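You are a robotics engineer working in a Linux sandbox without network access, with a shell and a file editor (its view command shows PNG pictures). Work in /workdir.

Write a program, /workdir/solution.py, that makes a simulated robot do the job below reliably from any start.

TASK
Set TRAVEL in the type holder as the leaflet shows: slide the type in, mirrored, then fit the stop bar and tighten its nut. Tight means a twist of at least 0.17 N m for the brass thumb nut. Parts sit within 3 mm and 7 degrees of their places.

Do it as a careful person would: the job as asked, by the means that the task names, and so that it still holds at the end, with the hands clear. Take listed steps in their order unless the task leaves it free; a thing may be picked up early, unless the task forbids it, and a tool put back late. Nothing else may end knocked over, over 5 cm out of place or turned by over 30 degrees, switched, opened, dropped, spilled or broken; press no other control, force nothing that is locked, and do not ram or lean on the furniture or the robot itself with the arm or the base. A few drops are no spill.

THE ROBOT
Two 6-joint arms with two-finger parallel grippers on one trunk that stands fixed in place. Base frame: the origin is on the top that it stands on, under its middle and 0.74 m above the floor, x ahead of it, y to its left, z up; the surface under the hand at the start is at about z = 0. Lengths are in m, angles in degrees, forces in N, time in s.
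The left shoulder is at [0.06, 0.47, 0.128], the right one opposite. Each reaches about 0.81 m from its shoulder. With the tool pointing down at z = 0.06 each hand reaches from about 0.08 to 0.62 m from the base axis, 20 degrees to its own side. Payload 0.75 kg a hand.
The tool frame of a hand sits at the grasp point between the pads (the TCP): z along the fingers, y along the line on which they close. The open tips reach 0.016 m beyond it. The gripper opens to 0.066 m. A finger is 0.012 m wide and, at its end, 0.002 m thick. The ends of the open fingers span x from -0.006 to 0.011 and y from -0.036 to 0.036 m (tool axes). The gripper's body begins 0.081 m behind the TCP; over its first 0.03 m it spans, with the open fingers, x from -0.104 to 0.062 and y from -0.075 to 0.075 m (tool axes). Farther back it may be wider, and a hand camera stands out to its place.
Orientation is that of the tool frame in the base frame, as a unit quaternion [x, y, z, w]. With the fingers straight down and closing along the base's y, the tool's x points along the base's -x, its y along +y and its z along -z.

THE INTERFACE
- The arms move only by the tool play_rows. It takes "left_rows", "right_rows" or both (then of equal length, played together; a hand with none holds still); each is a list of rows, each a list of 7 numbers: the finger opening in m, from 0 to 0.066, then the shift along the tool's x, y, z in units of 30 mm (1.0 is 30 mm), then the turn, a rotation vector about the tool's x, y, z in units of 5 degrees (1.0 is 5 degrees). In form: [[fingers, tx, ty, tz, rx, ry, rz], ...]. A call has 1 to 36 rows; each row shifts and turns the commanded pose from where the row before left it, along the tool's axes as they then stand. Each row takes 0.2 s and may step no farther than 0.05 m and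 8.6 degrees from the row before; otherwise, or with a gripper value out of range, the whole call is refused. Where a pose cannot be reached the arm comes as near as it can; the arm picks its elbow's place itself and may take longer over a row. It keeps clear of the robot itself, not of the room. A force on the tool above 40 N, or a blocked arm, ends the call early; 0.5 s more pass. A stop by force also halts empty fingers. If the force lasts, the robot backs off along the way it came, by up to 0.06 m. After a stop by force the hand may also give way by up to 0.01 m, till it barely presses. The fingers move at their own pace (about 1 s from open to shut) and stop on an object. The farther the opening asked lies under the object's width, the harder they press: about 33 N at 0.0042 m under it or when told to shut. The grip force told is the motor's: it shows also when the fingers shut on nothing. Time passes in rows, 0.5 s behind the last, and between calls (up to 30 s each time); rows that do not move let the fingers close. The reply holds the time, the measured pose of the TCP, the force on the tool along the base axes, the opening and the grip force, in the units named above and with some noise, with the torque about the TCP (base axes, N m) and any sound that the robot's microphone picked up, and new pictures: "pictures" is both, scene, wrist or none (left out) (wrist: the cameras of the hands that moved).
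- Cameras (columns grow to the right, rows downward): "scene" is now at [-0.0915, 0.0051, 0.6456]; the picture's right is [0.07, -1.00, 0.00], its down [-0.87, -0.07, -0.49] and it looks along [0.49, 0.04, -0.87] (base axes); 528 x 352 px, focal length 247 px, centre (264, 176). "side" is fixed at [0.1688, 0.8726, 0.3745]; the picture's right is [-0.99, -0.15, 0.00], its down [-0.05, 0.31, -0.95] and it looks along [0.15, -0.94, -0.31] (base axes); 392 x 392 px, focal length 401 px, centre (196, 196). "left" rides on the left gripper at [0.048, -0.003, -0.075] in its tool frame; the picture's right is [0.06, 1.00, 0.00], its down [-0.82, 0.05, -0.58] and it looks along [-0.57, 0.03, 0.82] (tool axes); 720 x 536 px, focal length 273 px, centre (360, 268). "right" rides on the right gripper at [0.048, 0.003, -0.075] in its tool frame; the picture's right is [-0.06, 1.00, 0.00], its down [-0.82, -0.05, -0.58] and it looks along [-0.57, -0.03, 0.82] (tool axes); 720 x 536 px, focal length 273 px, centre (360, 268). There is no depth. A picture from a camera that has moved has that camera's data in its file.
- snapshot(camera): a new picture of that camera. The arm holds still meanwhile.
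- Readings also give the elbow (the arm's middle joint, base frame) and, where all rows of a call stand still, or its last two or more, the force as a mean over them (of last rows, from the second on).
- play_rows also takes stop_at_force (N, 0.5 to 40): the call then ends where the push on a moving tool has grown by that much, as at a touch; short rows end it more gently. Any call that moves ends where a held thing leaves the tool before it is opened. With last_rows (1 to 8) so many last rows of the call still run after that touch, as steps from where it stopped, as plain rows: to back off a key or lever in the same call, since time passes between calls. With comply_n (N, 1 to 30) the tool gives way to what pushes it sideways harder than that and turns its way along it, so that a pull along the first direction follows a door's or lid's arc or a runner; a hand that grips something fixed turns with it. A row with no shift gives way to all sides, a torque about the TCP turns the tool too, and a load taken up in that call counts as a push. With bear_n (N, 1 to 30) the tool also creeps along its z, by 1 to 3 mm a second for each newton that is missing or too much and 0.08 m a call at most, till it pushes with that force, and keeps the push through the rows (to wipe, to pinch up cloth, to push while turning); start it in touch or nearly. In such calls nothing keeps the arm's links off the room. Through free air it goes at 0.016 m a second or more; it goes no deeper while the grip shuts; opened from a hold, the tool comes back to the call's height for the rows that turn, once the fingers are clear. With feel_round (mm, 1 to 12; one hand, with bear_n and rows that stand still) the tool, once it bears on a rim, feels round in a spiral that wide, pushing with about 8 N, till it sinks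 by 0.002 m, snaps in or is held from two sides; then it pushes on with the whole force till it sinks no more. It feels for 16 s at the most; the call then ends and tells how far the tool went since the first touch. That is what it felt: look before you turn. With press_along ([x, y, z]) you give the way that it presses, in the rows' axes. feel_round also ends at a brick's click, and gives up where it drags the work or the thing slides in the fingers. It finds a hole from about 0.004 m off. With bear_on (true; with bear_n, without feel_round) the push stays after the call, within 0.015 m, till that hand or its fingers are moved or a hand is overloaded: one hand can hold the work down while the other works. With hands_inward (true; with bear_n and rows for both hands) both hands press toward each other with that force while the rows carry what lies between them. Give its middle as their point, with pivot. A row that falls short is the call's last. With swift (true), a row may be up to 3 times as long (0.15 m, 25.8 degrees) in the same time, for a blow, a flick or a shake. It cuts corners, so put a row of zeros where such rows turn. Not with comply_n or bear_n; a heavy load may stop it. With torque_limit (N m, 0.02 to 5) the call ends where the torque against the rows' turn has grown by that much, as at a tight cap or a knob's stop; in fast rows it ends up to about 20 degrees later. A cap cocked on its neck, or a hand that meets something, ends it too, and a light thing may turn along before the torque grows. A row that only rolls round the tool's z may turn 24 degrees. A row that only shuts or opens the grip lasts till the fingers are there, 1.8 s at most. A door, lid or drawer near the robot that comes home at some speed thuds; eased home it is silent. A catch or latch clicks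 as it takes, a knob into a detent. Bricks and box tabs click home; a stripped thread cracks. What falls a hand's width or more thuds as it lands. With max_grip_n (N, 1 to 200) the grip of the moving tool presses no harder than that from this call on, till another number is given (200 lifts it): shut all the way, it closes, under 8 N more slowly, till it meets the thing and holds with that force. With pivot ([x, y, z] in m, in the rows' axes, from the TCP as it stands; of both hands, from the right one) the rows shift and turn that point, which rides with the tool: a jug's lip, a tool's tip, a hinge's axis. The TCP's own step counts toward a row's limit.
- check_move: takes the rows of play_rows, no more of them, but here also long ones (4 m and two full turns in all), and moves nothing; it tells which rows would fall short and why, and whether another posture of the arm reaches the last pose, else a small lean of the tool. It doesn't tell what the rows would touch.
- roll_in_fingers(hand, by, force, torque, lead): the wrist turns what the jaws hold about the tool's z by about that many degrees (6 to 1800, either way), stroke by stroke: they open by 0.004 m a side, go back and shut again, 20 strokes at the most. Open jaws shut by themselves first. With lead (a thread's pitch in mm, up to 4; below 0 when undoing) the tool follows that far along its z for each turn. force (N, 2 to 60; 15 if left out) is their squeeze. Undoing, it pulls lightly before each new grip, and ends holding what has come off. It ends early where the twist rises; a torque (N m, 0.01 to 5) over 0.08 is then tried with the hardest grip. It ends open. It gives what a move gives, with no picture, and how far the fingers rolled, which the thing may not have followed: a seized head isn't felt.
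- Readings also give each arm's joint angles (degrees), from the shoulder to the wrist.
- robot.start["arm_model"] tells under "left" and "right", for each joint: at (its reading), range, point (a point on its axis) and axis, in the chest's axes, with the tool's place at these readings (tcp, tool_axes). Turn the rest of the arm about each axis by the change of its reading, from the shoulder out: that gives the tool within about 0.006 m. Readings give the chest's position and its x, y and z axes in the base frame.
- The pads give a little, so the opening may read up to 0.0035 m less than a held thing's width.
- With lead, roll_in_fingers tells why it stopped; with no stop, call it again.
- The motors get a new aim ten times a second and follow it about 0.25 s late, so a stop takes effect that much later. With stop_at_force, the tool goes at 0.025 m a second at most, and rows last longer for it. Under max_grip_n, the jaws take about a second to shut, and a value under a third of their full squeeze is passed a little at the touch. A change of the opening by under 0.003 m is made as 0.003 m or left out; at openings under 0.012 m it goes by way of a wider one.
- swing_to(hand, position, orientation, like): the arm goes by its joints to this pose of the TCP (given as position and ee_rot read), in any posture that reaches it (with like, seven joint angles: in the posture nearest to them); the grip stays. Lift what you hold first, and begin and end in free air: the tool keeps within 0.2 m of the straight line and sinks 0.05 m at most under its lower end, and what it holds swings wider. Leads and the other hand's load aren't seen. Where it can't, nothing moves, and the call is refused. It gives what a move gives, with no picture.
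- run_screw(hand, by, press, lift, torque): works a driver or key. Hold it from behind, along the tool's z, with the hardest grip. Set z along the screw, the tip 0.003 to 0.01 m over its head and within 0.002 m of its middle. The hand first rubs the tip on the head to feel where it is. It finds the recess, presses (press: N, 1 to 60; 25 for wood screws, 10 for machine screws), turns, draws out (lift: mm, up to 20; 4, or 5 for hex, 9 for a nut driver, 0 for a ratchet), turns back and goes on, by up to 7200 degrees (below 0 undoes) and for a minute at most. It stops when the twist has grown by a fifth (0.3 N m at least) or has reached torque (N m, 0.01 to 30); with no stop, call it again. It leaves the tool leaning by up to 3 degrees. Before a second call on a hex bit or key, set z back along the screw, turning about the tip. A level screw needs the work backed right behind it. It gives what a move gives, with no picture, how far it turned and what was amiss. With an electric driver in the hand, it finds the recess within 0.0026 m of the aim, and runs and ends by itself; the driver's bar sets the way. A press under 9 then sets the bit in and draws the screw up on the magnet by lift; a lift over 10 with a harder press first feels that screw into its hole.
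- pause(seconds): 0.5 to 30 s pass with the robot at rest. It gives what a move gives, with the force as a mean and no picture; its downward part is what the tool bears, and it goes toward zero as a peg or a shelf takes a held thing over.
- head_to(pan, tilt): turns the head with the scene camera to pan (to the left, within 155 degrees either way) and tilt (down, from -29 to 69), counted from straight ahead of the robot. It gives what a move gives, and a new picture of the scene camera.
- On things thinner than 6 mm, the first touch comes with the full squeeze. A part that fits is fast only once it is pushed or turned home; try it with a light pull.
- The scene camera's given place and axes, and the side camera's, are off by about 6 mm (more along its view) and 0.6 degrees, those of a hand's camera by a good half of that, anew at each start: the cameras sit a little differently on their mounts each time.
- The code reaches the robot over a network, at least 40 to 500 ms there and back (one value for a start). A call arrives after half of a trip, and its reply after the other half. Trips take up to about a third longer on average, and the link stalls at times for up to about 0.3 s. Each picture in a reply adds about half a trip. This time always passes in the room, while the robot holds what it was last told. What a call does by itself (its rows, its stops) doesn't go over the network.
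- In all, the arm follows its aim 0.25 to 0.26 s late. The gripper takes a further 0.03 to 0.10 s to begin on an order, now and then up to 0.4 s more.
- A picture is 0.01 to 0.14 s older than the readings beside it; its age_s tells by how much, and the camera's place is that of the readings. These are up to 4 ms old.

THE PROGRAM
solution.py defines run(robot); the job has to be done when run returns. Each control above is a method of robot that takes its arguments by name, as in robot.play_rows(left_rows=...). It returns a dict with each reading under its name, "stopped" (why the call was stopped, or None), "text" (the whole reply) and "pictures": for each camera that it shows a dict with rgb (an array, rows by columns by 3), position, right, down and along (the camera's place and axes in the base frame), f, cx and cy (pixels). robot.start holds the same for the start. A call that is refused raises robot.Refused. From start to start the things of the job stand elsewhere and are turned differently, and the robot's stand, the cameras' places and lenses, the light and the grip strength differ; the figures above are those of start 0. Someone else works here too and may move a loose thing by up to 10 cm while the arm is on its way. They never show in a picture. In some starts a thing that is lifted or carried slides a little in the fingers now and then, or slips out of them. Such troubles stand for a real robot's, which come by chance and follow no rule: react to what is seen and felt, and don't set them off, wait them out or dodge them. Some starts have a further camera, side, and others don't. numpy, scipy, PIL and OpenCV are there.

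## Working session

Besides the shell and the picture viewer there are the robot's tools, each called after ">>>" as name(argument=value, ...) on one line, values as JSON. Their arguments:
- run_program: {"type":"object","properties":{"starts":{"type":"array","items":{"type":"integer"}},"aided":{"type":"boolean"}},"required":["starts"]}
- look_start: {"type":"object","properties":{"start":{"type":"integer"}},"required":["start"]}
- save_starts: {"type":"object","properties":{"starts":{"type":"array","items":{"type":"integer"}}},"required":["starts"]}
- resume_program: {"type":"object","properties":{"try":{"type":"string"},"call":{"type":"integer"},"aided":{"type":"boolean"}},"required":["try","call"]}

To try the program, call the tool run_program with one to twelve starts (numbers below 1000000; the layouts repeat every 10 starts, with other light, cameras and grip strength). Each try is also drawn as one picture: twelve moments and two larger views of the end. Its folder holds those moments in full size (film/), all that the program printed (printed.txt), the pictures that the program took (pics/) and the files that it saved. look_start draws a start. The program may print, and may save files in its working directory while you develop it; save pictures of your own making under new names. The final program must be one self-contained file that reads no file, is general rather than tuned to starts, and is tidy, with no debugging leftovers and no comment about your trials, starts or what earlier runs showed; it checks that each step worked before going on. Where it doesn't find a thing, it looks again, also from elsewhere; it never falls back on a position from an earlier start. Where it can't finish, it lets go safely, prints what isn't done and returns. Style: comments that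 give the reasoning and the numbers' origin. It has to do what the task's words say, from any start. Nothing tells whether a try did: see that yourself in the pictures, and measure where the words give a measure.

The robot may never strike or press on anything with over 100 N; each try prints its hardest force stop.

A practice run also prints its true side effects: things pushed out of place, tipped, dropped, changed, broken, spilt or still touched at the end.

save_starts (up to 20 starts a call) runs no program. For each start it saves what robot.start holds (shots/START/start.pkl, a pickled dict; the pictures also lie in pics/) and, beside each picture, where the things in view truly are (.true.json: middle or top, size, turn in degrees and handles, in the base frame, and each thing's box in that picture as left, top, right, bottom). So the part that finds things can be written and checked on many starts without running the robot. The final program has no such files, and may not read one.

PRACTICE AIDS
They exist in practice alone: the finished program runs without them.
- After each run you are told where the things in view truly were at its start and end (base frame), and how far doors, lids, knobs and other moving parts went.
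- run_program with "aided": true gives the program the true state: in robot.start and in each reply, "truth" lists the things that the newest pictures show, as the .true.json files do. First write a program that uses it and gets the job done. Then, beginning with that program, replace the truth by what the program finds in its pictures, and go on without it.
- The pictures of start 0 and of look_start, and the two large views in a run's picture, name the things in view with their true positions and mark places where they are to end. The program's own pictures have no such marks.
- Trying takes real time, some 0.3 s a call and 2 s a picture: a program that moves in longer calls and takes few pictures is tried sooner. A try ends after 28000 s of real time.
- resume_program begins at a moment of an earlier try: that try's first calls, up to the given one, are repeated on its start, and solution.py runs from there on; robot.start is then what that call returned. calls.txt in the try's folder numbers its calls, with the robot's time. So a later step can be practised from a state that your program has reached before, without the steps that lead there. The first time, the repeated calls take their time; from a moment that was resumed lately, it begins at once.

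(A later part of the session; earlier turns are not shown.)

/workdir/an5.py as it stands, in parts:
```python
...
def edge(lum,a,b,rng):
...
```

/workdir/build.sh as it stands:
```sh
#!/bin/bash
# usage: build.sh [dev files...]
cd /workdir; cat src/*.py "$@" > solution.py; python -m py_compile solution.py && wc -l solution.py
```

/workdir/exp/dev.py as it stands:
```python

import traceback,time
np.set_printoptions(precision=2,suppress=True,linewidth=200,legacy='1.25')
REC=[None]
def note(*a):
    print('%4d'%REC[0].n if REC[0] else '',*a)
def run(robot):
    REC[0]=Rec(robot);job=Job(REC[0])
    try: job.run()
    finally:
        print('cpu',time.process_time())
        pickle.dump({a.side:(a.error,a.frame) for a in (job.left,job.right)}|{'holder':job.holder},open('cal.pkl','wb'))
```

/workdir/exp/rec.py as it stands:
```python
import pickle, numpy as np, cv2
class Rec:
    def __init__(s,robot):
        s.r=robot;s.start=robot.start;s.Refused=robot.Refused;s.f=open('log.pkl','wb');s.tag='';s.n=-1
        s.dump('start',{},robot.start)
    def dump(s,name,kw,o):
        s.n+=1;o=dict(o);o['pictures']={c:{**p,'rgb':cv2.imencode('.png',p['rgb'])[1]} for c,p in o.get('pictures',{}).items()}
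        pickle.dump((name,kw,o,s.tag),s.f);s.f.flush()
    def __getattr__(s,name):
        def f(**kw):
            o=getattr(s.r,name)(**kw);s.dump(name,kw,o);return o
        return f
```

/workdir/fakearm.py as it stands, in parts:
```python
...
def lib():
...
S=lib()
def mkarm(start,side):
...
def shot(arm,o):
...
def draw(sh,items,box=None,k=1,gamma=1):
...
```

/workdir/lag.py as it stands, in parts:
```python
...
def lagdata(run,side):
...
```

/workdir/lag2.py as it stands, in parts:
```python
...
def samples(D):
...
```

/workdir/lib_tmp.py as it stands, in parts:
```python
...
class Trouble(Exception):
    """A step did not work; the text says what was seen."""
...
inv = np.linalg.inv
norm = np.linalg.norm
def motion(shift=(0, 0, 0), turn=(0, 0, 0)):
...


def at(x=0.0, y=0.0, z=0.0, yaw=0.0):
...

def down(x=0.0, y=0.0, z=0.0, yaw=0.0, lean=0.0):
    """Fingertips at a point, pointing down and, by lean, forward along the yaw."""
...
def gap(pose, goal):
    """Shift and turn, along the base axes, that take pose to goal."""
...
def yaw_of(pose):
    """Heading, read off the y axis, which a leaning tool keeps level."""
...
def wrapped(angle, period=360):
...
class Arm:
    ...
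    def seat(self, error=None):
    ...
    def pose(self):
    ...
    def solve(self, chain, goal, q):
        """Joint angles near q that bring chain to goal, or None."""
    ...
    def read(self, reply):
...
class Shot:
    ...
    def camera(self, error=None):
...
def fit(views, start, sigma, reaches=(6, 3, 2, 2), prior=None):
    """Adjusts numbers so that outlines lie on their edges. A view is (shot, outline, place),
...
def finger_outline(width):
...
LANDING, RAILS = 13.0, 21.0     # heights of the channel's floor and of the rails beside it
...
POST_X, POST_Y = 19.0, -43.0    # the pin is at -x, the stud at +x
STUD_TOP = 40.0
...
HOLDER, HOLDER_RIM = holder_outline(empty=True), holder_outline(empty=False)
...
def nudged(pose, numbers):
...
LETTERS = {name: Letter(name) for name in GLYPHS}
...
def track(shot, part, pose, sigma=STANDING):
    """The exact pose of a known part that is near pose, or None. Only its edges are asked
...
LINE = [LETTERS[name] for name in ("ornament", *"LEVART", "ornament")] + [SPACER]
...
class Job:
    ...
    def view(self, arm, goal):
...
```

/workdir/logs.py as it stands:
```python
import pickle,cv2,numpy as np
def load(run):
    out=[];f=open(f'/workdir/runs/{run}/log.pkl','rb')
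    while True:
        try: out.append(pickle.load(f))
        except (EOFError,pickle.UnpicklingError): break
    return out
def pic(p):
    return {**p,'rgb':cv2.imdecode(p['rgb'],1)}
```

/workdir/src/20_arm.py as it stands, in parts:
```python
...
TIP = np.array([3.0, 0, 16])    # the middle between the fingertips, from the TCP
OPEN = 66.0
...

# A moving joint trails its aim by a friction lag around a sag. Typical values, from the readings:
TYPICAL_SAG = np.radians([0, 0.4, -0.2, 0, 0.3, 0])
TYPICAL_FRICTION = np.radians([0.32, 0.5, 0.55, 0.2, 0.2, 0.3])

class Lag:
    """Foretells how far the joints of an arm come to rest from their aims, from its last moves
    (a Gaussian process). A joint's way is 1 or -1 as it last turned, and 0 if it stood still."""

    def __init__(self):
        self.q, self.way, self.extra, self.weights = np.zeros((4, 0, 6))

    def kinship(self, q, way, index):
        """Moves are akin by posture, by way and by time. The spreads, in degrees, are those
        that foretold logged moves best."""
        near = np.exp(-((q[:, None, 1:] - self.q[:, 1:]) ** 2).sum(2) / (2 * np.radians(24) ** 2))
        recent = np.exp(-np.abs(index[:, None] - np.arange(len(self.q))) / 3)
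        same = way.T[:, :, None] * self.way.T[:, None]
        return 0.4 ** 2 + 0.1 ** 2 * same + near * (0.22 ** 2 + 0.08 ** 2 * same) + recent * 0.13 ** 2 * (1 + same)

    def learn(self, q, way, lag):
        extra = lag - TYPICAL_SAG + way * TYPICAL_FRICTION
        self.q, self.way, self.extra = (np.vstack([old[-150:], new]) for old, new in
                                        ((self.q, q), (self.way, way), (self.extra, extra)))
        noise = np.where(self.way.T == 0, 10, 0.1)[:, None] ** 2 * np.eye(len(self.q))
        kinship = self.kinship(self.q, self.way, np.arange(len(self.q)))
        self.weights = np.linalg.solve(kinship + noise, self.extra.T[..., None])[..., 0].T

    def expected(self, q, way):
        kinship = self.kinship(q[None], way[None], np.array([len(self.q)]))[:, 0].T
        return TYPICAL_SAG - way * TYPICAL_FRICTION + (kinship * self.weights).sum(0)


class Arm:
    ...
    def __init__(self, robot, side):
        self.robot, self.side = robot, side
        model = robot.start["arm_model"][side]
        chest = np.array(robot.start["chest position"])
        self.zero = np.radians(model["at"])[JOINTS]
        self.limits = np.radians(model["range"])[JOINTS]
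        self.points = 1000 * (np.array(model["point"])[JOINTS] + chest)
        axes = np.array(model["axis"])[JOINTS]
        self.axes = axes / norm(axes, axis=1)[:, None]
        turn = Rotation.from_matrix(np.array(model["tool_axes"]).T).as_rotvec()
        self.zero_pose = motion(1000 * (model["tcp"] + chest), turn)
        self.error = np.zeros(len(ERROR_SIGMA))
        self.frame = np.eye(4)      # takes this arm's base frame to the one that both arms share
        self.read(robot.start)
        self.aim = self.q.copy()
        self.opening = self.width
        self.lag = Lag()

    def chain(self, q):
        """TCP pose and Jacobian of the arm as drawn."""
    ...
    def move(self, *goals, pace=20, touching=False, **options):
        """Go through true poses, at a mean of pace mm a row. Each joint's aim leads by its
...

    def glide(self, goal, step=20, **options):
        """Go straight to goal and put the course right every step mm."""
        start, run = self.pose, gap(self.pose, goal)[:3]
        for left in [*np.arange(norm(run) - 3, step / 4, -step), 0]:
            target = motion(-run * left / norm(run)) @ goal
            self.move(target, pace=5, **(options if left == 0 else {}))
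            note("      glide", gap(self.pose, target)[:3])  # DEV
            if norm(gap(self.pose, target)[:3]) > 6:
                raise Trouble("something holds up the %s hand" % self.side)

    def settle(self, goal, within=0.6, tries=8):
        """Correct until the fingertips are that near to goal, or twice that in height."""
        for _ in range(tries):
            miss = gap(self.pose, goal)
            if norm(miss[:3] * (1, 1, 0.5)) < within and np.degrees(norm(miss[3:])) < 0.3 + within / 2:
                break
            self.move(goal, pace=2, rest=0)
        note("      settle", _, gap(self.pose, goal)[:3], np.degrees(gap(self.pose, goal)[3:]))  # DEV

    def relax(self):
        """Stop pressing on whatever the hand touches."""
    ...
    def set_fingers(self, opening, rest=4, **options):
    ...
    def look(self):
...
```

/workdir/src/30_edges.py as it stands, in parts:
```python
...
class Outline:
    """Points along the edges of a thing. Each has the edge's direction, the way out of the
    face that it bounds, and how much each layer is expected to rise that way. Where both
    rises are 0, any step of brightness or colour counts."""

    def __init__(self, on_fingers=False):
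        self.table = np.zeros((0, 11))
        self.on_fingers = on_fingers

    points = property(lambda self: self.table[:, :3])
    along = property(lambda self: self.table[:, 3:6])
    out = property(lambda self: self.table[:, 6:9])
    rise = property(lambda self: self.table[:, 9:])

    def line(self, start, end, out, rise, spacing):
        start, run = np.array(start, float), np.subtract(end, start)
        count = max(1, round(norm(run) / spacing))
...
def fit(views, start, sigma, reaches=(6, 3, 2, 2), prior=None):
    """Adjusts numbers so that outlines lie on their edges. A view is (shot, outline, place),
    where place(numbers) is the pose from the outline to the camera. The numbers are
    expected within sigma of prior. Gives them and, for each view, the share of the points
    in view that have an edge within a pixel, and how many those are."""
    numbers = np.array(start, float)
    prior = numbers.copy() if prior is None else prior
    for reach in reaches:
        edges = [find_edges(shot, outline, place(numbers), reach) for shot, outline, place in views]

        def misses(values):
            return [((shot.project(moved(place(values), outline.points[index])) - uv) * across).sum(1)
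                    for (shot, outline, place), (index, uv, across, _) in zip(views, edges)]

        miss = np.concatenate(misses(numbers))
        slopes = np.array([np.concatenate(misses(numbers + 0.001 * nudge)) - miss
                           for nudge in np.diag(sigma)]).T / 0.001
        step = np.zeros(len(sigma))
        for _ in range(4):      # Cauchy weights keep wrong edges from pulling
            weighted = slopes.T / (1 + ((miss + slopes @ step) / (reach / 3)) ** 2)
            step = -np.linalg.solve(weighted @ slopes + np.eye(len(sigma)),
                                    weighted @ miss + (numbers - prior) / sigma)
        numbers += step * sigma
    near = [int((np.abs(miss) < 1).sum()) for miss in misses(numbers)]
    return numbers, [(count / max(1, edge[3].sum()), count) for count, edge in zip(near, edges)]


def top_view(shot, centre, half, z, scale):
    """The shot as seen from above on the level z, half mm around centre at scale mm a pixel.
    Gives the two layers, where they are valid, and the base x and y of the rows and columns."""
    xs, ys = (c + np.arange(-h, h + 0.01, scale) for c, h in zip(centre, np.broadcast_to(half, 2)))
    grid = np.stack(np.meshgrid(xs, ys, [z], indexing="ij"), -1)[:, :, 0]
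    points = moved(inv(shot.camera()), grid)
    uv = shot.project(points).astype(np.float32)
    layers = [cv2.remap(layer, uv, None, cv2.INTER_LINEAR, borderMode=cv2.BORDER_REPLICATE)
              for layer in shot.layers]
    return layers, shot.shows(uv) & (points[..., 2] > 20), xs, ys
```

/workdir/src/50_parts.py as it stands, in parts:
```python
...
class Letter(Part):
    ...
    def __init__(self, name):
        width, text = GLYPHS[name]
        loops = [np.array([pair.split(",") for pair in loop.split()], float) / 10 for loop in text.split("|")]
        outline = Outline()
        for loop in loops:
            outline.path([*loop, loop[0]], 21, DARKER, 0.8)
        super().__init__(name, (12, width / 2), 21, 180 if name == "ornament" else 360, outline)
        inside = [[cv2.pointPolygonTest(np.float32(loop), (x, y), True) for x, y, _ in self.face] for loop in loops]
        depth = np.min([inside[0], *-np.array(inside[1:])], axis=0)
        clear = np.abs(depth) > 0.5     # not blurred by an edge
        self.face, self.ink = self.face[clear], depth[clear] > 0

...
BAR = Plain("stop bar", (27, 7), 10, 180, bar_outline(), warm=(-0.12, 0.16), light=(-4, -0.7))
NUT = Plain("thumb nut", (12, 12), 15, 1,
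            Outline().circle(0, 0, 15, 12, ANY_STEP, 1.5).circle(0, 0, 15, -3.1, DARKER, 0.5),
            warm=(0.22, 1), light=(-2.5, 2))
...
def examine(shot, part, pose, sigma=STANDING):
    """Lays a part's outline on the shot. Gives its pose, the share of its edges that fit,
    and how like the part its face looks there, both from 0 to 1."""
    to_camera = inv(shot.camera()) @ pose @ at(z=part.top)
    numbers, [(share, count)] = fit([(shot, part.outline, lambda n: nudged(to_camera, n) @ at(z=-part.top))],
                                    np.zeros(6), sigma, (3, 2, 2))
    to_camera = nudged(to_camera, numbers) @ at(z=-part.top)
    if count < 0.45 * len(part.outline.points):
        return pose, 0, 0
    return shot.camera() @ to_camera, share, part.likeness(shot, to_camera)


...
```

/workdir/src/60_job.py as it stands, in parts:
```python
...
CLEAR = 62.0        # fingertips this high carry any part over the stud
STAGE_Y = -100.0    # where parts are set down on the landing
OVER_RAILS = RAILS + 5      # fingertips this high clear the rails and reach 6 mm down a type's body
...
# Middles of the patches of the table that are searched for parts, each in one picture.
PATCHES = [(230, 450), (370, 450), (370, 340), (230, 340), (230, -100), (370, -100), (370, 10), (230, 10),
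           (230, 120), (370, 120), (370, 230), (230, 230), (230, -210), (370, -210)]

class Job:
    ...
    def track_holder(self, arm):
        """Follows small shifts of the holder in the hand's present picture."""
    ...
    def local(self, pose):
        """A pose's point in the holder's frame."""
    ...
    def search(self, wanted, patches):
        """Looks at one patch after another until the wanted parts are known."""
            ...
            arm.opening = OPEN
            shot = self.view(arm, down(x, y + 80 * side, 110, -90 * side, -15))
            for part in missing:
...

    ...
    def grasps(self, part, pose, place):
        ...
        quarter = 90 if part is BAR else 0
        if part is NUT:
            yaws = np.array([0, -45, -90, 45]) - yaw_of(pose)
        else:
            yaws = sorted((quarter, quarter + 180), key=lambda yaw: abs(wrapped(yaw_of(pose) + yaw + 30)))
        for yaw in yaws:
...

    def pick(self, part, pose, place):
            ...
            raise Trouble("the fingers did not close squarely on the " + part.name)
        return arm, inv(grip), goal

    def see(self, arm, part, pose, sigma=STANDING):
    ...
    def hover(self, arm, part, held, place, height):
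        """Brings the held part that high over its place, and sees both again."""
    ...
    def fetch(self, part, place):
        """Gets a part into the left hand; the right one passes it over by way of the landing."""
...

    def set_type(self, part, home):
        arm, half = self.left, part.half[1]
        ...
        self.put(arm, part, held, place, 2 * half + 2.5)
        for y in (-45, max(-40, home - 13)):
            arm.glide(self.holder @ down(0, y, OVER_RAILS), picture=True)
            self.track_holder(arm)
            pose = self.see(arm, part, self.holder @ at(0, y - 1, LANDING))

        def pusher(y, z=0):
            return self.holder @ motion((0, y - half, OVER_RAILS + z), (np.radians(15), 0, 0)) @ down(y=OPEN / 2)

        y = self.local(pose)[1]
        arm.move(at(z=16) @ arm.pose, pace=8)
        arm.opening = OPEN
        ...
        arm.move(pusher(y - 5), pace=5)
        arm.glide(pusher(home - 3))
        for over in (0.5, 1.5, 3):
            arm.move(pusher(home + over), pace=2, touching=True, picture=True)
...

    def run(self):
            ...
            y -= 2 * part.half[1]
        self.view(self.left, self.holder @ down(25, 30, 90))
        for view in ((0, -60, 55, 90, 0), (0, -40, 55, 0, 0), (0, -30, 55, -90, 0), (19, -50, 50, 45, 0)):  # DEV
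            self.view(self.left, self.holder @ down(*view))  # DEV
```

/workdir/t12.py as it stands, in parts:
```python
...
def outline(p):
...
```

View /workdir/v/a.png

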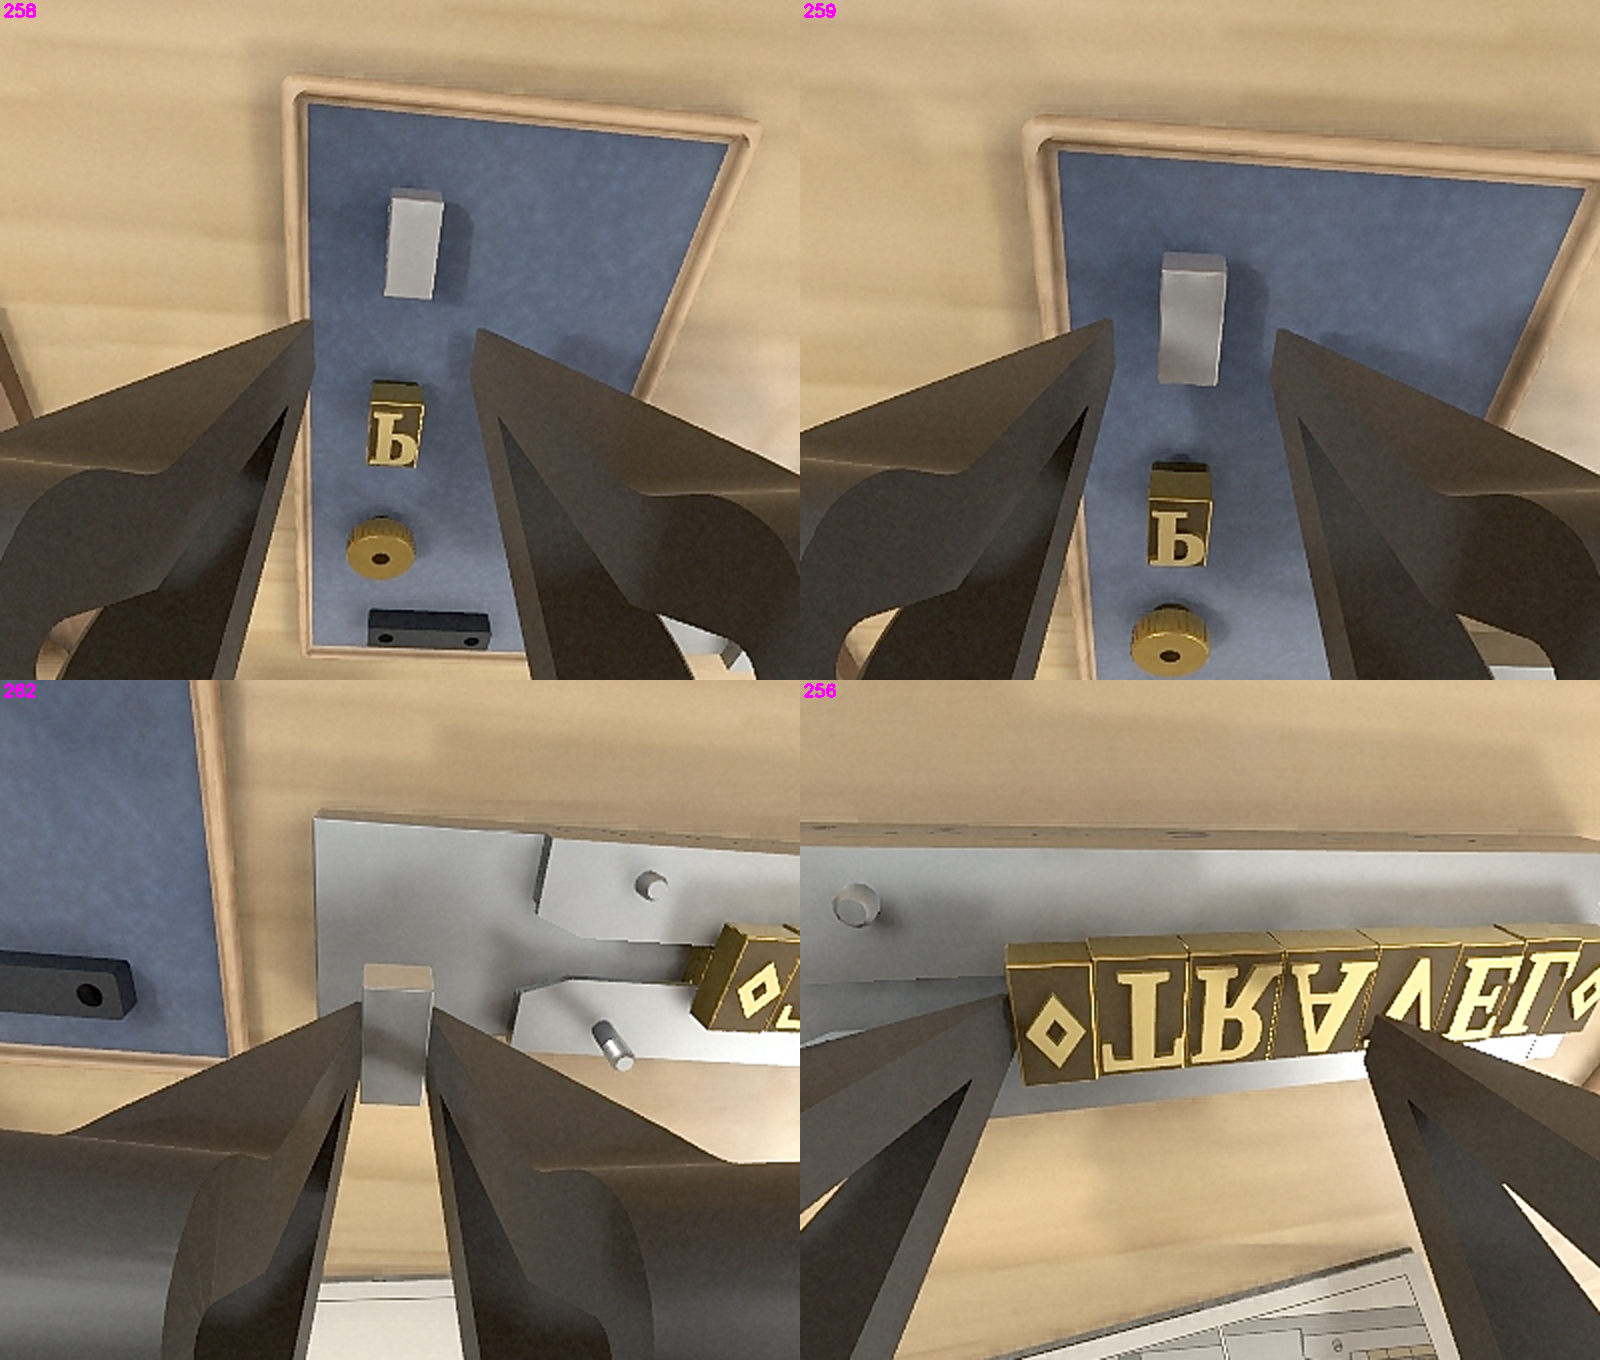

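```bash
cd /workdir && cat > lag4.py <<'E'
from lag import *
run,side,a,b=sys.argv[1],sys.argv[2],int(sys.argv[3]),int(sys.argv[4])
for d in lagdata(run,side):
    if a<=d['i']<=b:
        print('%3d %2d'%(d['i'],d['n']),'lag',' '.join('%5.2f'%v for v in np.degrees(d['q']-d['aims'][-1])),'| dq',' '.join('%6.2f'%v for v in np.degrees(d['q']-d['q0'])),'| daim',' '.join('%6.2f'%v for v in np.degrees(d['aims'][-1]-d['aims'][0])[:3]),'| lever %4.0f %4.0f'%tuple(d['J'][2,1:3]),d['f'])
E
python lag4.py 009_start4 left 1 45; python lag4.py 009_start3 left 43 50
```

```text
  2  9 lag -0.32  0.14  0.14 -0.25  0.53 -0.35 | dq  17.58  13.96 -10.65  -0.45  -4.38  17.64 | daim  17.91  13.78 -10.76 | lever -407 -298 [-2.2, 4.1, -2.2]
  3  6 lag  0.30  0.03  0.22 -0.36  0.45 -0.40 | dq  -2.91   8.83   1.94   3.19 -10.56   0.80 | daim  -3.53   8.94   1.85 | lever -450 -298 [-3.6, 3.4, -1.7]
  4  5 lag -0.21  1.00 -0.55 -0.30  0.35 -0.09 | dq   3.96 -11.05  29.37 -13.25 -26.37  10.68 | daim   4.47 -12.02  30.14 | lever -402 -304 [3.0, -2.7, -0.6]
  5  7 lag  0.41  0.04  0.13 -0.78 -0.02  0.40 | dq  -3.99  28.22 -43.60  20.76  30.41 -10.96 | daim  -4.61  29.18 -44.28 | lever -496 -272 [-5.1, 3.4, -1.2]
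  6 22 lag  0.25  1.00 -0.59 -0.39  0.13  0.42 | dq  -2.53 -27.36  37.05  -6.88 -16.47 -91.95 | daim  -2.38 -28.33  37.78 | lever -387 -284 [3.1, -3.2, 0.3]
  7  6 lag -0.39 -0.07  0.58 -0.39 -0.16 -0.13 | dq   7.92  14.38 -14.49  -0.32   0.40   7.94 | daim   8.56  15.45 -15.67 | lever -455 -284 [-2.4, 3.6, -0.6]
  8 13 lag  0.30  0.77 -0.31 -0.18 -0.07 -0.62 | dq -15.78 -16.95  19.83   0.52  -3.10  33.63 | daim -16.47 -17.79  20.72 | lever -369 -280 [2.4, -2.4, 0.4]
  9 24 lag -0.36 -0.03  0.36 -0.42  0.13 -0.23 | dq  17.36  12.64 -21.59  -9.52  13.59 119.40 | daim  18.02  13.43 -22.26 | lever -428 -276 [-2.7, 3.5, -1.4]
 10  9 lag -0.38  0.02  0.35 -0.71  0.18 -0.04 | dq   0.84   9.84  -7.42   9.04  -7.06  29.50 | daim   0.86   9.79  -7.41 | lever -484 -289 [-3.7, 4.5, -1.7]
 11 23 lag -0.39 -0.02 -0.56 -0.57  0.06  0.60 | dq   0.46   3.14  -2.39   0.32  -0.82 -89.48 | daim   0.47   3.19  -1.48 | lever -496 -289 [0.8, -0.4, 0.8]
 12 20 lag  0.46  0.29 -0.35 -0.08 -0.19  0.51 | dq -38.33 -53.13  50.61   0.26   2.15 -39.74 | daim -39.18 -53.44  50.39 | lever -238 -293 [2.0, -1.8, 1.8]
 21 22 lag  0.54 -0.04 -0.11  0.70 -0.23  0.67 | dq -16.85 -12.58  18.52 -15.28  -5.84 -101.94 | daim -17.14 -12.43  18.61 | lever -164 -285 [2.1, -1.3, 1.6]
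 22  9 lag  0.10 -0.25  0.72  0.65 -0.15 -0.47 | dq   0.04  28.82 -24.20  -0.92  -3.51   0.91 | daim   0.48  29.03 -25.03 | lever -303 -273 [-3.2, 0.3, -1.1]
 23  7 lag -0.42 -0.58  0.89  0.17 -0.48 -0.21 | dq  19.42   2.95  -3.78   1.39   4.99  18.80 | daim  19.95   3.28  -3.95 | lever -305 -260 [-2.8, 2.3, -0.7]
 24  8 lag -0.08 -0.03 -0.06 -0.08 -0.77  0.31 | dq  13.59 -24.34  23.14   1.44   4.04  12.38 | daim  13.25 -24.89  24.09 | lever -169 -252 [1.7, -0.9, 0.7]
 25 22 lag -0.10 -0.07  0.87  0.13 -0.49  0.04 | dq -16.02   5.54 -13.92  13.00  -0.20  70.09 | daim -16.00   5.57 -14.85 | lever -239 -293 [-1.5, 0.7, -1.7]
 29  6 lag  0.26 -0.42 -0.23  0.32 -0.16 -0.56 | dq  -1.36  13.84   5.58   0.33 -18.45   2.90 | daim  -1.68  14.27   6.19 | lever -273 -254 [-0.2, -0.6, 1.0]
 30  5 lag -0.14 -0.37 -0.55  0.17  0.17 -0.17 | dq   0.66   3.84   2.38  -0.31  -6.39   3.14 | daim   1.06   3.79   2.71 | lever -276 -236 [1.7, 0.3, 2.4]
 31  5 lag  0.45 -0.07 -0.73  0.49  0.29  0.09 | dq   0.03   2.16   1.11   0.27  -3.06   0.04 | daim  -0.57   1.86   1.29 | lever -276 -225 [-0.5, -0.8, 1.4]
 32  2 lag  0.58  0.61 -0.49  0.40  0.13  0.05 | dq  -0.07  -0.15   0.37  -0.32  -0.25   0.01 | daim  -0.20  -0.83   0.13 | lever -275 -224 [2.6, -1.5, -0.7]
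 33  1 lag  0.42  0.53  0.36  0.14  0.14  0.03 | dq  -0.21  -0.20  -0.34   0.06   0.39   0.00 | daim  -0.04  -0.11  -1.19 | lever -276 -226 [-0.7, -0.3, -2.1]
 34  5 lag  0.40  0.41  0.31  0.18  0.06 -0.01 | dq  -0.02  -0.12  -0.05   0.03  -0.08  -0.04 | daim   0.00   0.00   0.00 | lever -277 -228 [0.4, -0.3, 0.0]
 35 22 lag -0.38  0.26  0.15 -0.53  0.07  0.07 | dq  40.54  37.28 -65.94  -0.54  29.09  34.79 | daim  41.31  37.42 -65.78 | lever -513 -291 [-2.8, 4.7, -0.6]
 36  5 lag -0.32  0.39 -0.94 -0.49  0.39  0.08 | dq   0.46   0.75   4.45  -0.87  -6.59   0.29 | daim   0.40   0.62   5.54 | lever -514 -289 [0.1, -0.4, 0.1]
 37  4 lag  0.37  0.18 -1.33 -0.61  0.83  0.26 | dq  -0.02  -0.04   0.26   0.03  -0.48  -0.04 | daim  -0.71   0.18   0.66 | lever -514 -290 [-0.2, 0.6, 7.3]
 38  2 lag  0.05  0.50 -0.27 -0.60  0.52  0.37 | dq   0.04  -0.03   0.04  -0.09   0.35   0.07 | daim   0.36  -0.36  -1.03 | lever -513 -288 [-1.8, 3.9, -0.4]
 39  4 lag  0.01  0.54 -0.29 -0.76  0.55  0.27 | dq  -0.04   0.03  -0.02  -0.16   0.03  -0.10 | daim   0.00   0.00   0.00 | lever -513 -288 [-0.9, 2.3, -0.7]
 40  2 lag  0.26  0.31 -0.10 -0.66  0.35  0.68 | dq  -0.86   0.31  -0.75   1.45   1.47  -0.66 | daim  -1.11   0.54  -0.93 | lever -511 -285 [-1.7, 2.3, -0.2]
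 41  5 lag  0.33  1.47 -0.62 -0.66  0.14  0.57 | dq  -1.05  -2.75   6.71  -0.01  -3.39  -1.37 | daim  -1.12  -3.90   7.23 | lever -492 -277 [3.3, -4.2, 0.4]
 43  3 lag -0.10 -0.12 -0.82 -0.33  0.49  0.32 | dq   0.03   0.12   0.21  -0.04  -0.50  -0.28 | daim  -0.01   1.06   1.32 | lever -477 -279 [1.3, 0.4, 6.7]
 44  2 lag -0.12  0.46 -0.26 -0.29  0.43  0.06 | dq   0.01   0.01  -0.03   0.00   0.01   0.01 | daim   0.03  -0.57  -0.58 | lever -477 -279 [1.0, -0.9, 0.5]
 45  4 lag -0.12  0.49 -0.30 -0.29  0.45  0.06 | dq  -0.00   0.02  -0.04   0.00   0.02  -0.00 | daim   0.00   0.00   0.00 | lever -477 -279 [1.7, -1.6, 0.6]
 46  2 lag  0.26  0.97 -0.56 -0.58  0.11  0.03 | dq  -0.36  -0.04   0.50   0.32   0.14  -0.02 | daim  -0.75  -0.53   0.76 | lever -474 -276 [1.8, -3.6, 0.1]
 47  5 lag  0.34  1.15 -0.35 -0.47  0.01  0.50 | dq  -1.42  -2.67   4.90   0.14  -2.31  -1.40 | daim  -1.49  -2.86   4.68 | lever -458 -271 [2.4, -3.7, -0.9]
 48  6 lag  0.17  1.18 -0.47 -0.30  0.07  0.32 | dq  -1.78  -2.78   4.20  -0.09  -1.40  -1.81 | daim  -1.62  -2.80   4.33 | lever -443 -268 [2.4, -4.3, -1.5]
 49  4 lag  0.15  1.22 -0.51 -0.32  0.10  0.17 | dq  -0.96  -1.63   2.67   0.09  -1.01  -1.08 | daim  -0.94  -1.67   2.71 | lever -433 -265 [2.2, -4.0, -0.9]
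 50  2 lag  0.08  1.18 -0.71 -0.14  0.36  0.16 | dq  -0.36  -0.39   0.58  -0.00  -0.20  -0.35 | daim  -0.29  -0.36   0.77 | lever -431 -265 [3.0, -3.3, -0.3]
```

```bash
cd /workdir && cat >> fakearm.py <<'E'
def arms(run):
    L=load(run);c=pickle.load(open(f'/workdir/runs/{run}/cal.pkl','rb'));A={}
    for s in('left','right'):
        A[s]=mkarm(L[0][2],s);A[s].error,A[s].frame=c[s]
    return L,A,c['holder']
E
cat > t14.py <<'E'
from fakearm import *
import cv2
L,A,H=arms('009_start4');a=A['left'];print(np.degrees(a.error[:6]),a.error[6:10]*1e5,a.error[10:16],np.degrees(a.error[16:]))
for i in list(range(2,12))+[35]:
    sh=shot(a,L[i][2]);T=S.inv(sh.camera())@H
    n,q=S.fit([(sh,S.HOLDER,lambda n:S.nudged(T,n))],np.zeros(6),np.r_[5,5,5,.02,.02,.02],(4,3,2,2));print(i,n[:3],np.degrees(n[3:]),q)
sh=shot(a,L[35][2]);P=S.LETTERS['ornament'];g=a.pose@S.inv(S.down(z=12));p=S.track(sh,P,g,S.HANGING)
cv2.imwrite('v/a.png',draw(sh,[(P.outline.points,S.inv(sh.camera())@p),(S.finger_outline(sh.width).points,S.inv(a.seat())),(S.HOLDER.points,S.inv(sh.camera())@H)],(260,100,500,300),6,.7))
E
python t14.py
```

```text
[ 0.16  0.47 -0.41 -3.43 -0.83 -2.71] [ 0.64 -0.21  0.42 -3.34] [-0.17 -0.06  0.26 -2.31 -2.41 -0.87] [ 0.29  0.12 -0.39]
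2 [-0.51  0.26  0.73] [ 0.22  0.01 -0.04] [(np.float64(0.9552238805970149), 320)]
3 [-0.32  0.04  0.51] [-0.01  0.48  0.01] [(np.float64(0.9402985074626866), 315)]
4 [-0.59 -0.15  0.05] [ 0.07  0.91 -0.07] [(np.float64(0.8798798798798799), 293)]
5 [-0.37  0.07 -0.01] [-0.08  0.71  0.03] [(np.float64(0.8656716417910447), 290)]
6 [-0.4   0.15  0.49] [0.27 0.73 0.01] [(np.float64(0.7970149253731343), 267)]
7 [-0.4   0.34  0.38] [ 0.1   0.79 -0.02] [(np.float64(0.8490566037735849), 180)]
8 [-0.77  0.07  1.05] [-0.12  0.55 -0.02] [(np.float64(0.9411764705882353), 128)]
9 [-0.52 -1.2   1.2 ] [0.22 0.56 0.11] [(np.float64(0.9766536964980544), 251)]
10 [-0.63  0.21 -0.34] [-0.17  0.56  0.13] [(np.float64(0.8865671641791045), 297)]
11 [-0.37 -0.22 -0.44] [-0.13  0.49  0.05] [(np.float64(0.9878048780487805), 243)]
35 [-0.01 -0.02 -0.11] [-0.01  0.08 -0.  ] [(np.float64(0.9791666666666666), 235)]
      track ornament [-1.63 -0.01 -2.15] [0.48 1.65 0.27] 1.0
```

View /workdir/v/a.png

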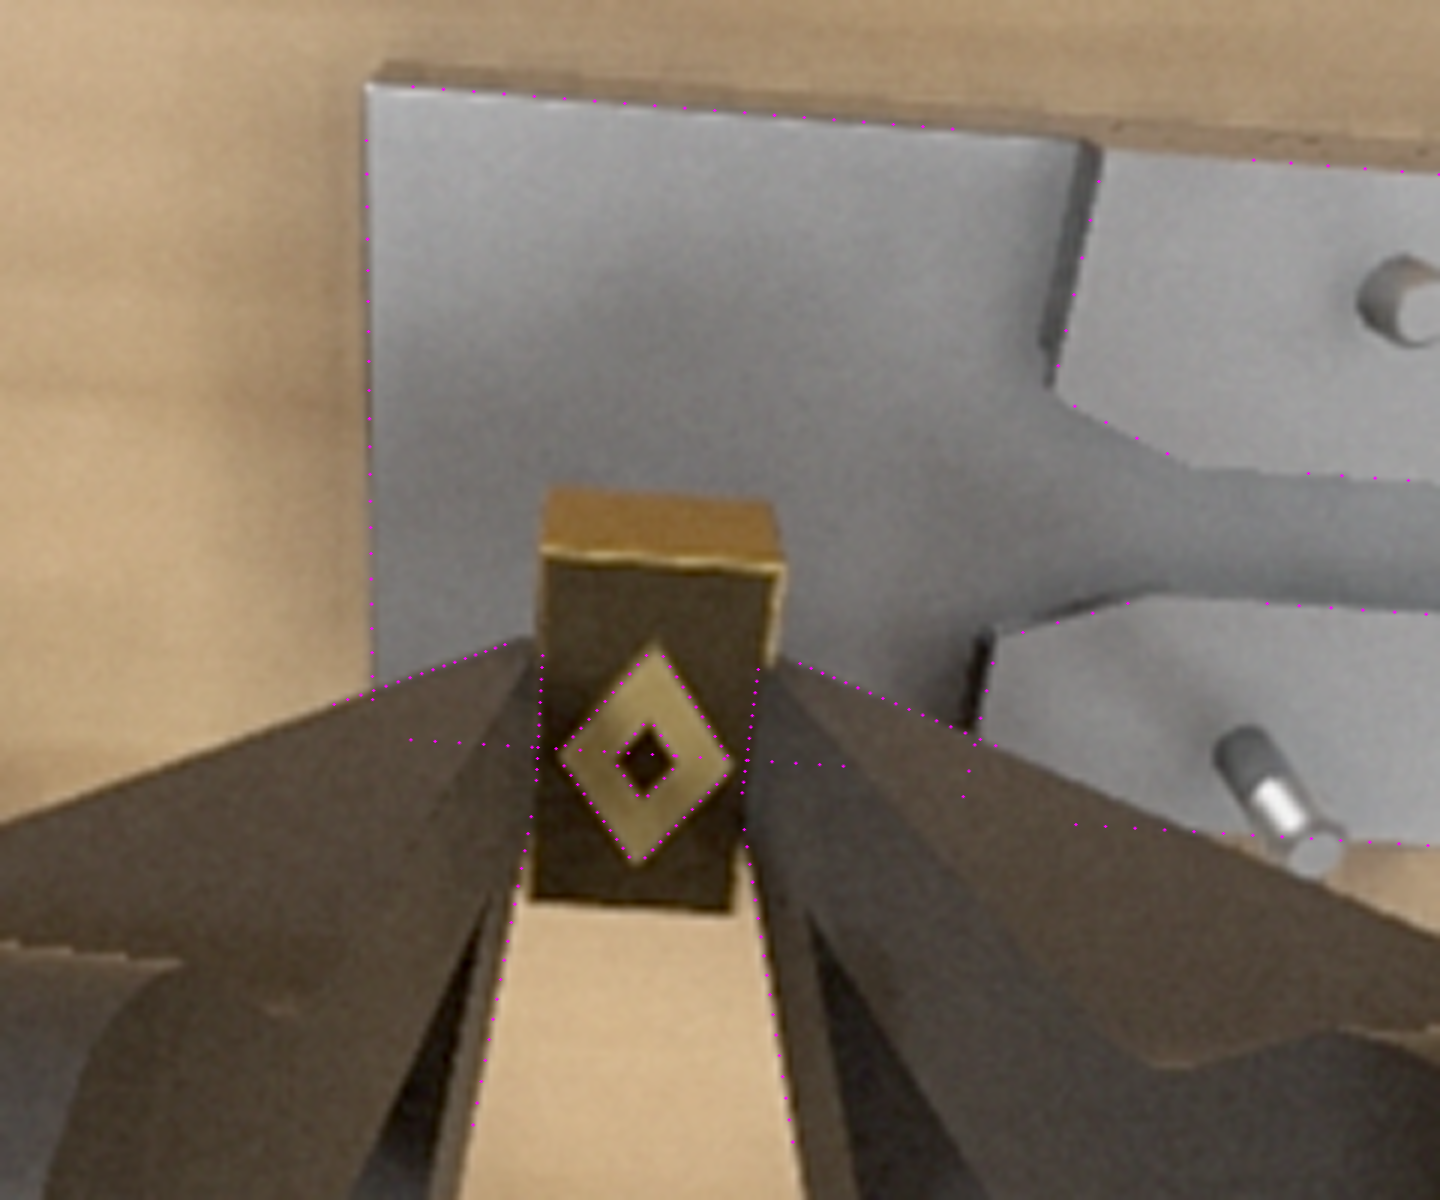

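```bash
cd /workdir && python - <<'E'
s=open('src/30_edges.py').read()
s=s.replace('''    rises are 0, any step of brightness or colour counts."""

    def __init__(self, on_fingers=False):
        self.table = np.zeros((0, 11))
        self.on_fingers = on_fingers
''','''    rises are 0, any step of brightness or colour counts. Blur makes a bright face look
    larger; swell is by how many pixels it may."""

    def __init__(self, on_fingers=False, swell=0):
        self.table = np.zeros((0, 11))
        self.on_fingers, self.swell = on_fingers, swell
''')
a=s.index("        miss = np.concatenate(misses(numbers))");b=s.index("def top_view")
s=s[:a]+'''        miss = np.concatenate(misses(numbers))
        slopes = [(np.concatenate(misses(numbers + 0.001 * nudge)) - miss) / 0.001 for nudge in np.diag(sigma)]
        swell = np.concatenate([np.full(len(edge[0]), view[1].swell) for view, edge in zip(views, edges)])
        slopes, step = np.array(slopes + [swell]).T, np.zeros(len(sigma) + 1)
        for _ in range(4):      # Cauchy weights keep wrong edges from pulling
            weighted = slopes.T / (1 + ((miss + slopes @ step) / (reach / 3)) ** 2)
            step = -np.linalg.solve(weighted @ slopes + np.eye(len(step)),
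                                    weighted @ miss + np.r_[(numbers - prior) / sigma, 0])
        numbers += step[:-1] * sigma
    near = [int((np.abs(miss) < 1).sum()) for miss in misses(numbers)]
    return numbers, [(count / max(1, edge[3].sum()), count) for count, edge in zip(near, edges)]


'''+s[b:]
open('src/30_edges.py','w').write(s)
s=open('src/50_parts.py').read()
s=s.replace("        outline = Outline()\n        for loop in loops:","        outline = Outline(swell=0.5)\n        for loop in loops:")
open('src/50_parts.py','w').write(s)
E
cat > t15.py <<'E'
from fakearm import *
S.note=lambda *a:None
L,A,H=arms('009_start3');a=A['left']
y=S.END_Y;homes=[]
for p in S.LINE: homes.append(y-p.half[1]);y-=2*p.half[1]
for i,k in zip((63,93,120,149,176,201,228,256),range(8)):
    if not L[i][2]['pictures']: i=[j for j in range(i-3,i+4) if L[j][2]['pictures']][0]
    sh=shot(a,L[i][2]);P=S.LINE[k];g=H@S.at(0,homes[k],13);r=[]
    for sw in(0,.5):
        P.outline.swell=sw;p=S.track(sh,P,g);r.append((S.inv(g)@p)[:3,3])
    print(i,P.name,*r)
L,A,H=arms('009_start4');a=A['left'];P=S.LINE[0]
for sw in(0,.5):
    P.outline.swell=sw
    for i in(29,30):
        sh=shot(a,L[i][2]);print(sw,i,S.track(sh,P,S.at(325.8,392.2,4,7))[:3,3])
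    sh=shot(a,L[35][2]);g=a.pose@S.inv(S.down(z=12));print((S.inv(g)@S.track(sh,P,g,S.HANGING))[:3,3])
shot(a,L[35][2]);a.read(L[34][2]);print(a.pose[:3,3])
E
python t15.py
```

```text
63 ornament [-0.04  0.06  0.6 ] [0.21 0.06 0.15]
93 L [-0.39 -0.42  0.37] [-0.44 -0.42  0.47]
120 E [-0.29  0.01  0.8 ] [-0.25  0.01  0.74]
149 V [-0.36  0.35  1.07] [-0.2   0.36  0.77]
176 A [-0.39  0.69  0.41] [-0.45  0.68  0.51]
201 R [-0.25  0.96  0.51] [-0.15  0.96  0.34]
229 T [-0.31  0.07  0.58] [-0.25  0.07  0.48]
256 ornament [0.5  1.08 0.29] [ 0.67  1.09 -0.04]
0 29 [325.95 392.25   6.3 ]
0 30 [326.18 392.34   5.65]
[-1.63 -0.01 -2.15]
0.5 29 [326.69 392.36   4.13]
0.5 30 [326.89 392.54   3.95]
[-1.61  0.   -2.8 ]
[327.37 392.13  20.05]
```

```bash
cd /workdir && cat > lag5.py <<'E'
from lag2 import *
for a in(('008_start3','left'),('009_start3','left'),('009_start4','left'),('006_start28','left'),('006_start28','right'),('009_start3','right'),('009_start4','right')):
    Z=samples(lagdata(*a));r=[]
    for j in range(6):
        X=np.array([[1,-z[3][j]/100-[0,3.5,2.7,0,0,0][j],-z[1][j],-z[1][j]*(-z[3][j]/100-[0,3.5,2.7,0,0,0][j])] for z in Z if z[1][j] and z[4]>3]);y=np.array([z[2][j] for z in Z if z[1][j] and z[4]>3])
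        if len(y)<5: r.append('-');continue
        c=np.linalg.solve(X.T@X+np.diag([0.01,.1,0.01,.1]),X.T@y);r.append(f'{c if j in(1,2,4) else c[::2]} {(y-X@c).std():.2f}')
    print(a[0][4:],a[1][0],*r,sep='|')
E
python lag5.py
```

```text
start3|l|[-0.    0.29] 0.11|[0.45 0.29 0.51 0.22] 0.12|[-0.2   0.24  0.53  0.09] 0.20|[-0.17  0.27] 0.29|[ 0.2  -0.21  0.1   0.15] 0.22|[0.03 0.26] 0.21
start3|l|[-0.11  0.32] 0.10|[0.24 0.3  0.52 0.11] 0.15|[-0.16 -0.19  0.49 -0.05] 0.24|[-0.17 -0.01] 0.33|[ 0.26  0.27  0.07 -0.21] 0.26|[0.04 0.29] 0.24
start4|l|[0.03 0.32] 0.11|[0.3  0.33 0.48 0.12] 0.13|[ 0.01 -0.46  0.54 -0.23] 0.31|[-0.26 -0.08] 0.33|[ 0.06  0.8   0.12 -0.08] 0.31|[0.17 0.36] 0.22
start28|l|[-0.18  0.3 ] 0.29|[0.42 0.36 0.42 0.13] 0.26|[ 0.02 -0.03  0.33  0.07] 0.23|[-0.45  0.17] 0.35|[ 0.07 -0.02  0.13  0.19] 0.28|[0.4  0.42] 0.42
start28|r|[0.11 0.24] 0.14|[0.53 0.34 0.46 0.22] 0.14|[ 0.18 -0.84  0.59  0.54] 0.18|[-1.14  0.17] 0.43|[0.15 0.15 0.14 0.34] 0.19|[0.5  0.38] 0.43
start3|r|[0.33 0.4 ] 0.22|[0.39 0.4  0.48 0.19] 0.25|[ 0.09  0.19  0.3  -0.42] 0.37|[-1.06  0.  ] 0.07|[ 0.15 -0.25  0.    0.22] 0.31|[0.33 0.24] 0.31
start4|r|[-0.03  0.27] 0.12|[-0.34  0.32  0.5   0.22] 0.13|[0.39 0.21 0.37 0.05] 0.25|[0.  0.1] 0.17|[-0.22  0.02  0.09  0.33] 0.16|[-0.11  0.47] 0.14
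```

```bash
cd /workdir && python - <<'E'
s=open('src/20_arm.py').read()
a=s.index("# A moving joint trails its aim");b=s.index("class Lag:")
s=s[:a].rstrip()+'\n\n\n'+s[b:]
s=s.replace('''    def __init__(self):
        self.q, self.way, self.extra, self.weights = np.zeros((4, 0, 6))
''','''    def __init__(self, chain):
        self.chain = chain
        self.q, self.way, self.extra, self.weights = np.zeros((4, 0, 6))

    def typical(self, q, way):
        """Sag and friction as the readings of both arms showed them. At the shoulder
        both grow with the hand's lever, here in units of 100 mm."""
        lever = -self.chain(q)[1][2, 1] / 100
        sag, friction = [0, 0.33 * lever - 0.8, -0.1, 0, 0.2, 0], [0.32, 0.15 * lever, 0.5, 0.15, 0.15, 0.3]
        return np.radians(sag - way * friction)
''')
s=s.replace("extra = lag - TYPICAL_SAG + way * TYPICAL_FRICTION","extra = lag - self.typical(q, way)")
s=s.replace("return TYPICAL_SAG - way * TYPICAL_FRICTION + (kinship","return self.typical(q, way) + (kinship")
s=s.replace("self.lag = Lag()","self.lag = Lag(self.chain)")
a=s.index("    def glide(");b=s.index("    def settle(")
s=s[:a]+s[b:]
open('src/20_arm.py','w').write(s)

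s=open('src/50_parts.py').read()
s=s.replace("if count < 0.45 * len(part.outline.points):","if count < 0.2 * len(part.outline.points):")
open('src/50_parts.py','w').write(s)

s=open('src/60_job.py').read()
s=s.replace('''PATCHES = [(230, 450), (370, 450), (370, 340), (230, 340), (230, -100), (370, -100), (370, 10), (230, 10),
           (230, 120), (370, 120), (370, 230), (230, 230), (230, -210), (370, -210)]''',
'''PATCHES = [(x, y) for y in (450, 350, -100, 0, 100, 250, -200) for x in (230, 370)]''')
s=s.replace("down(x, y + 80 * side, 110, -90 * side, -15))","down(x, y - 10 * side, 130, -90 * side))")
s=s.replace("        return arm, inv(grip), goal","        return arm, inv(arm.pose) @ pose, goal")
s=s.replace('''        for y in (-45, max(-40, home - 13)):
            arm.glide(self.holder @ down(0, y, OVER_RAILS), picture=True)
            self.track_holder(arm)
            pose = self.see(arm, part, self.holder @ at(0, y - 1, LANDING))

        def pusher(y, z=0):
            return self.holder @ motion((0, y - half, OVER_RAILS + z), (np.radians(15), 0, 0)) @ down(y=OPEN / 2)

        y = self.local(pose)[1]
''','''        y = self.slide(part, lambda y: self.holder @ down(0, y, OVER_RAILS), STAGE_Y, max(-42, home - 14))

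        def pusher(y, z=0):
            return self.holder @ motion((0, y - half, OVER_RAILS + z), (np.radians(15), 0, 0)) @ down(y=OPEN / 2)

''')
s=s.replace("        arm.glide(pusher(home - 3))\n","        for step in np.linspace(y - 5, home - 3, 4)[1:]:\n            arm.move(pusher(step), pace=3)\n")
s=s.replace('''    def set_type(self, part, home):''','''    def slide(self, part, fingers, start, end):
        """Takes the fingers along the channel in steps, each of which puts the course right.
        The first ones are short, since joints turn back there."""
        arm = self.left
        for y in [start + 3, start + 9, *np.arange(start + 25, end - 5, 20), end]:
            arm.move(fingers(y), pace=5, picture=y == end)
            note("      slide", gap(arm.pose, fingers(y))[:3])  # DEV
            if norm(gap(arm.pose, fingers(y))[:3]) > 6:
                raise Trouble("the %s jams in the channel" % part.name)
        self.track_holder(arm)
        return self.local(self.see(arm, part, self.holder @ at(0, end - 1, LANDING)))[1]

    def thread(self, part, held, place, depth):
        arm = self.left
        held = self.hover(arm, part, held, place, CLEAR - (place @ inv(held))[2, 3])
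        top = STUD_TOP - place[2, 3]
        held = self.hover(arm, part, held, place, top + 4)
        goal = self.holder @ place @ inv(held)
        for z in np.arange(top + 2, top - depth - 0.1, -1.5):
            arm.settle(at(z=z) @ goal, 0.5, tries=6 if z > top else 1)
            note("   thread", z, gap(arm.pose, at(z=z) @ goal)[:3], arm.reply["left_contact_force"])  # DEV
            if gap(arm.pose, at(z=z) @ goal)[2] < -3.5:
                break
        arm.look()  # DEV
        return held

    def set_bar(self):
        arm = self.left
        held, place = self.fetch(BAR, at(0, POST_Y, RAILS))
        held = self.thread(BAR, held, place, 21)
        arm.relax()
        arm.set_fingers(OPEN, picture=True)
        self.see(arm, BAR, self.holder @ place)

    def set_nut(self):
        arm = self.left
        held, place = self.fetch(NUT, at(POST_X, POST_Y, RAILS + BAR.top))
        held = self.thread(NUT, held, place, 9)

    def set_type(self, part, home):''')
s=s.replace('''        self.view(self.left, self.holder @ down(25, 30, 90))
''','')
s=s.replace('''            self.view(self.left, self.holder @ down(*view))  # DEV
''','''            self.view(self.left, self.holder @ down(*view))  # DEV
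        self.set_bar()
        self.set_nut()
''')
s=s.replace('''            if part is NUT:
                grip = grip @ motion((TIP[0], 0, 0))
            yield self.left, grip, 2 * part.half[0 if part is BAR else 1], (
                place if part.period == 360 else place @ at(yaw=quarter - yaw))''','''            if part is NUT:
                grip = grip @ motion((TIP[0], 0, 0))
            yield self.left, grip, 2 * part.half[0 if part is BAR else 1], (
                place if part.period == 360 else place @ at(yaw=quarter - yaw))''')
s=s.replace("yaws = sorted((quarter, quarter + 180), key=lambda yaw: abs(wrapped(yaw_of(pose) + yaw + 30)))","yaws = sorted((quarter, quarter + 180), key=lambda yaw: abs(wrapped(yaw_of(pose) + yaw + 30)))")
open('src/60_job.py','w').write(s)
E
./build.sh exp/rec.py exp/dev.py
```

```text
1048 solution.py
```

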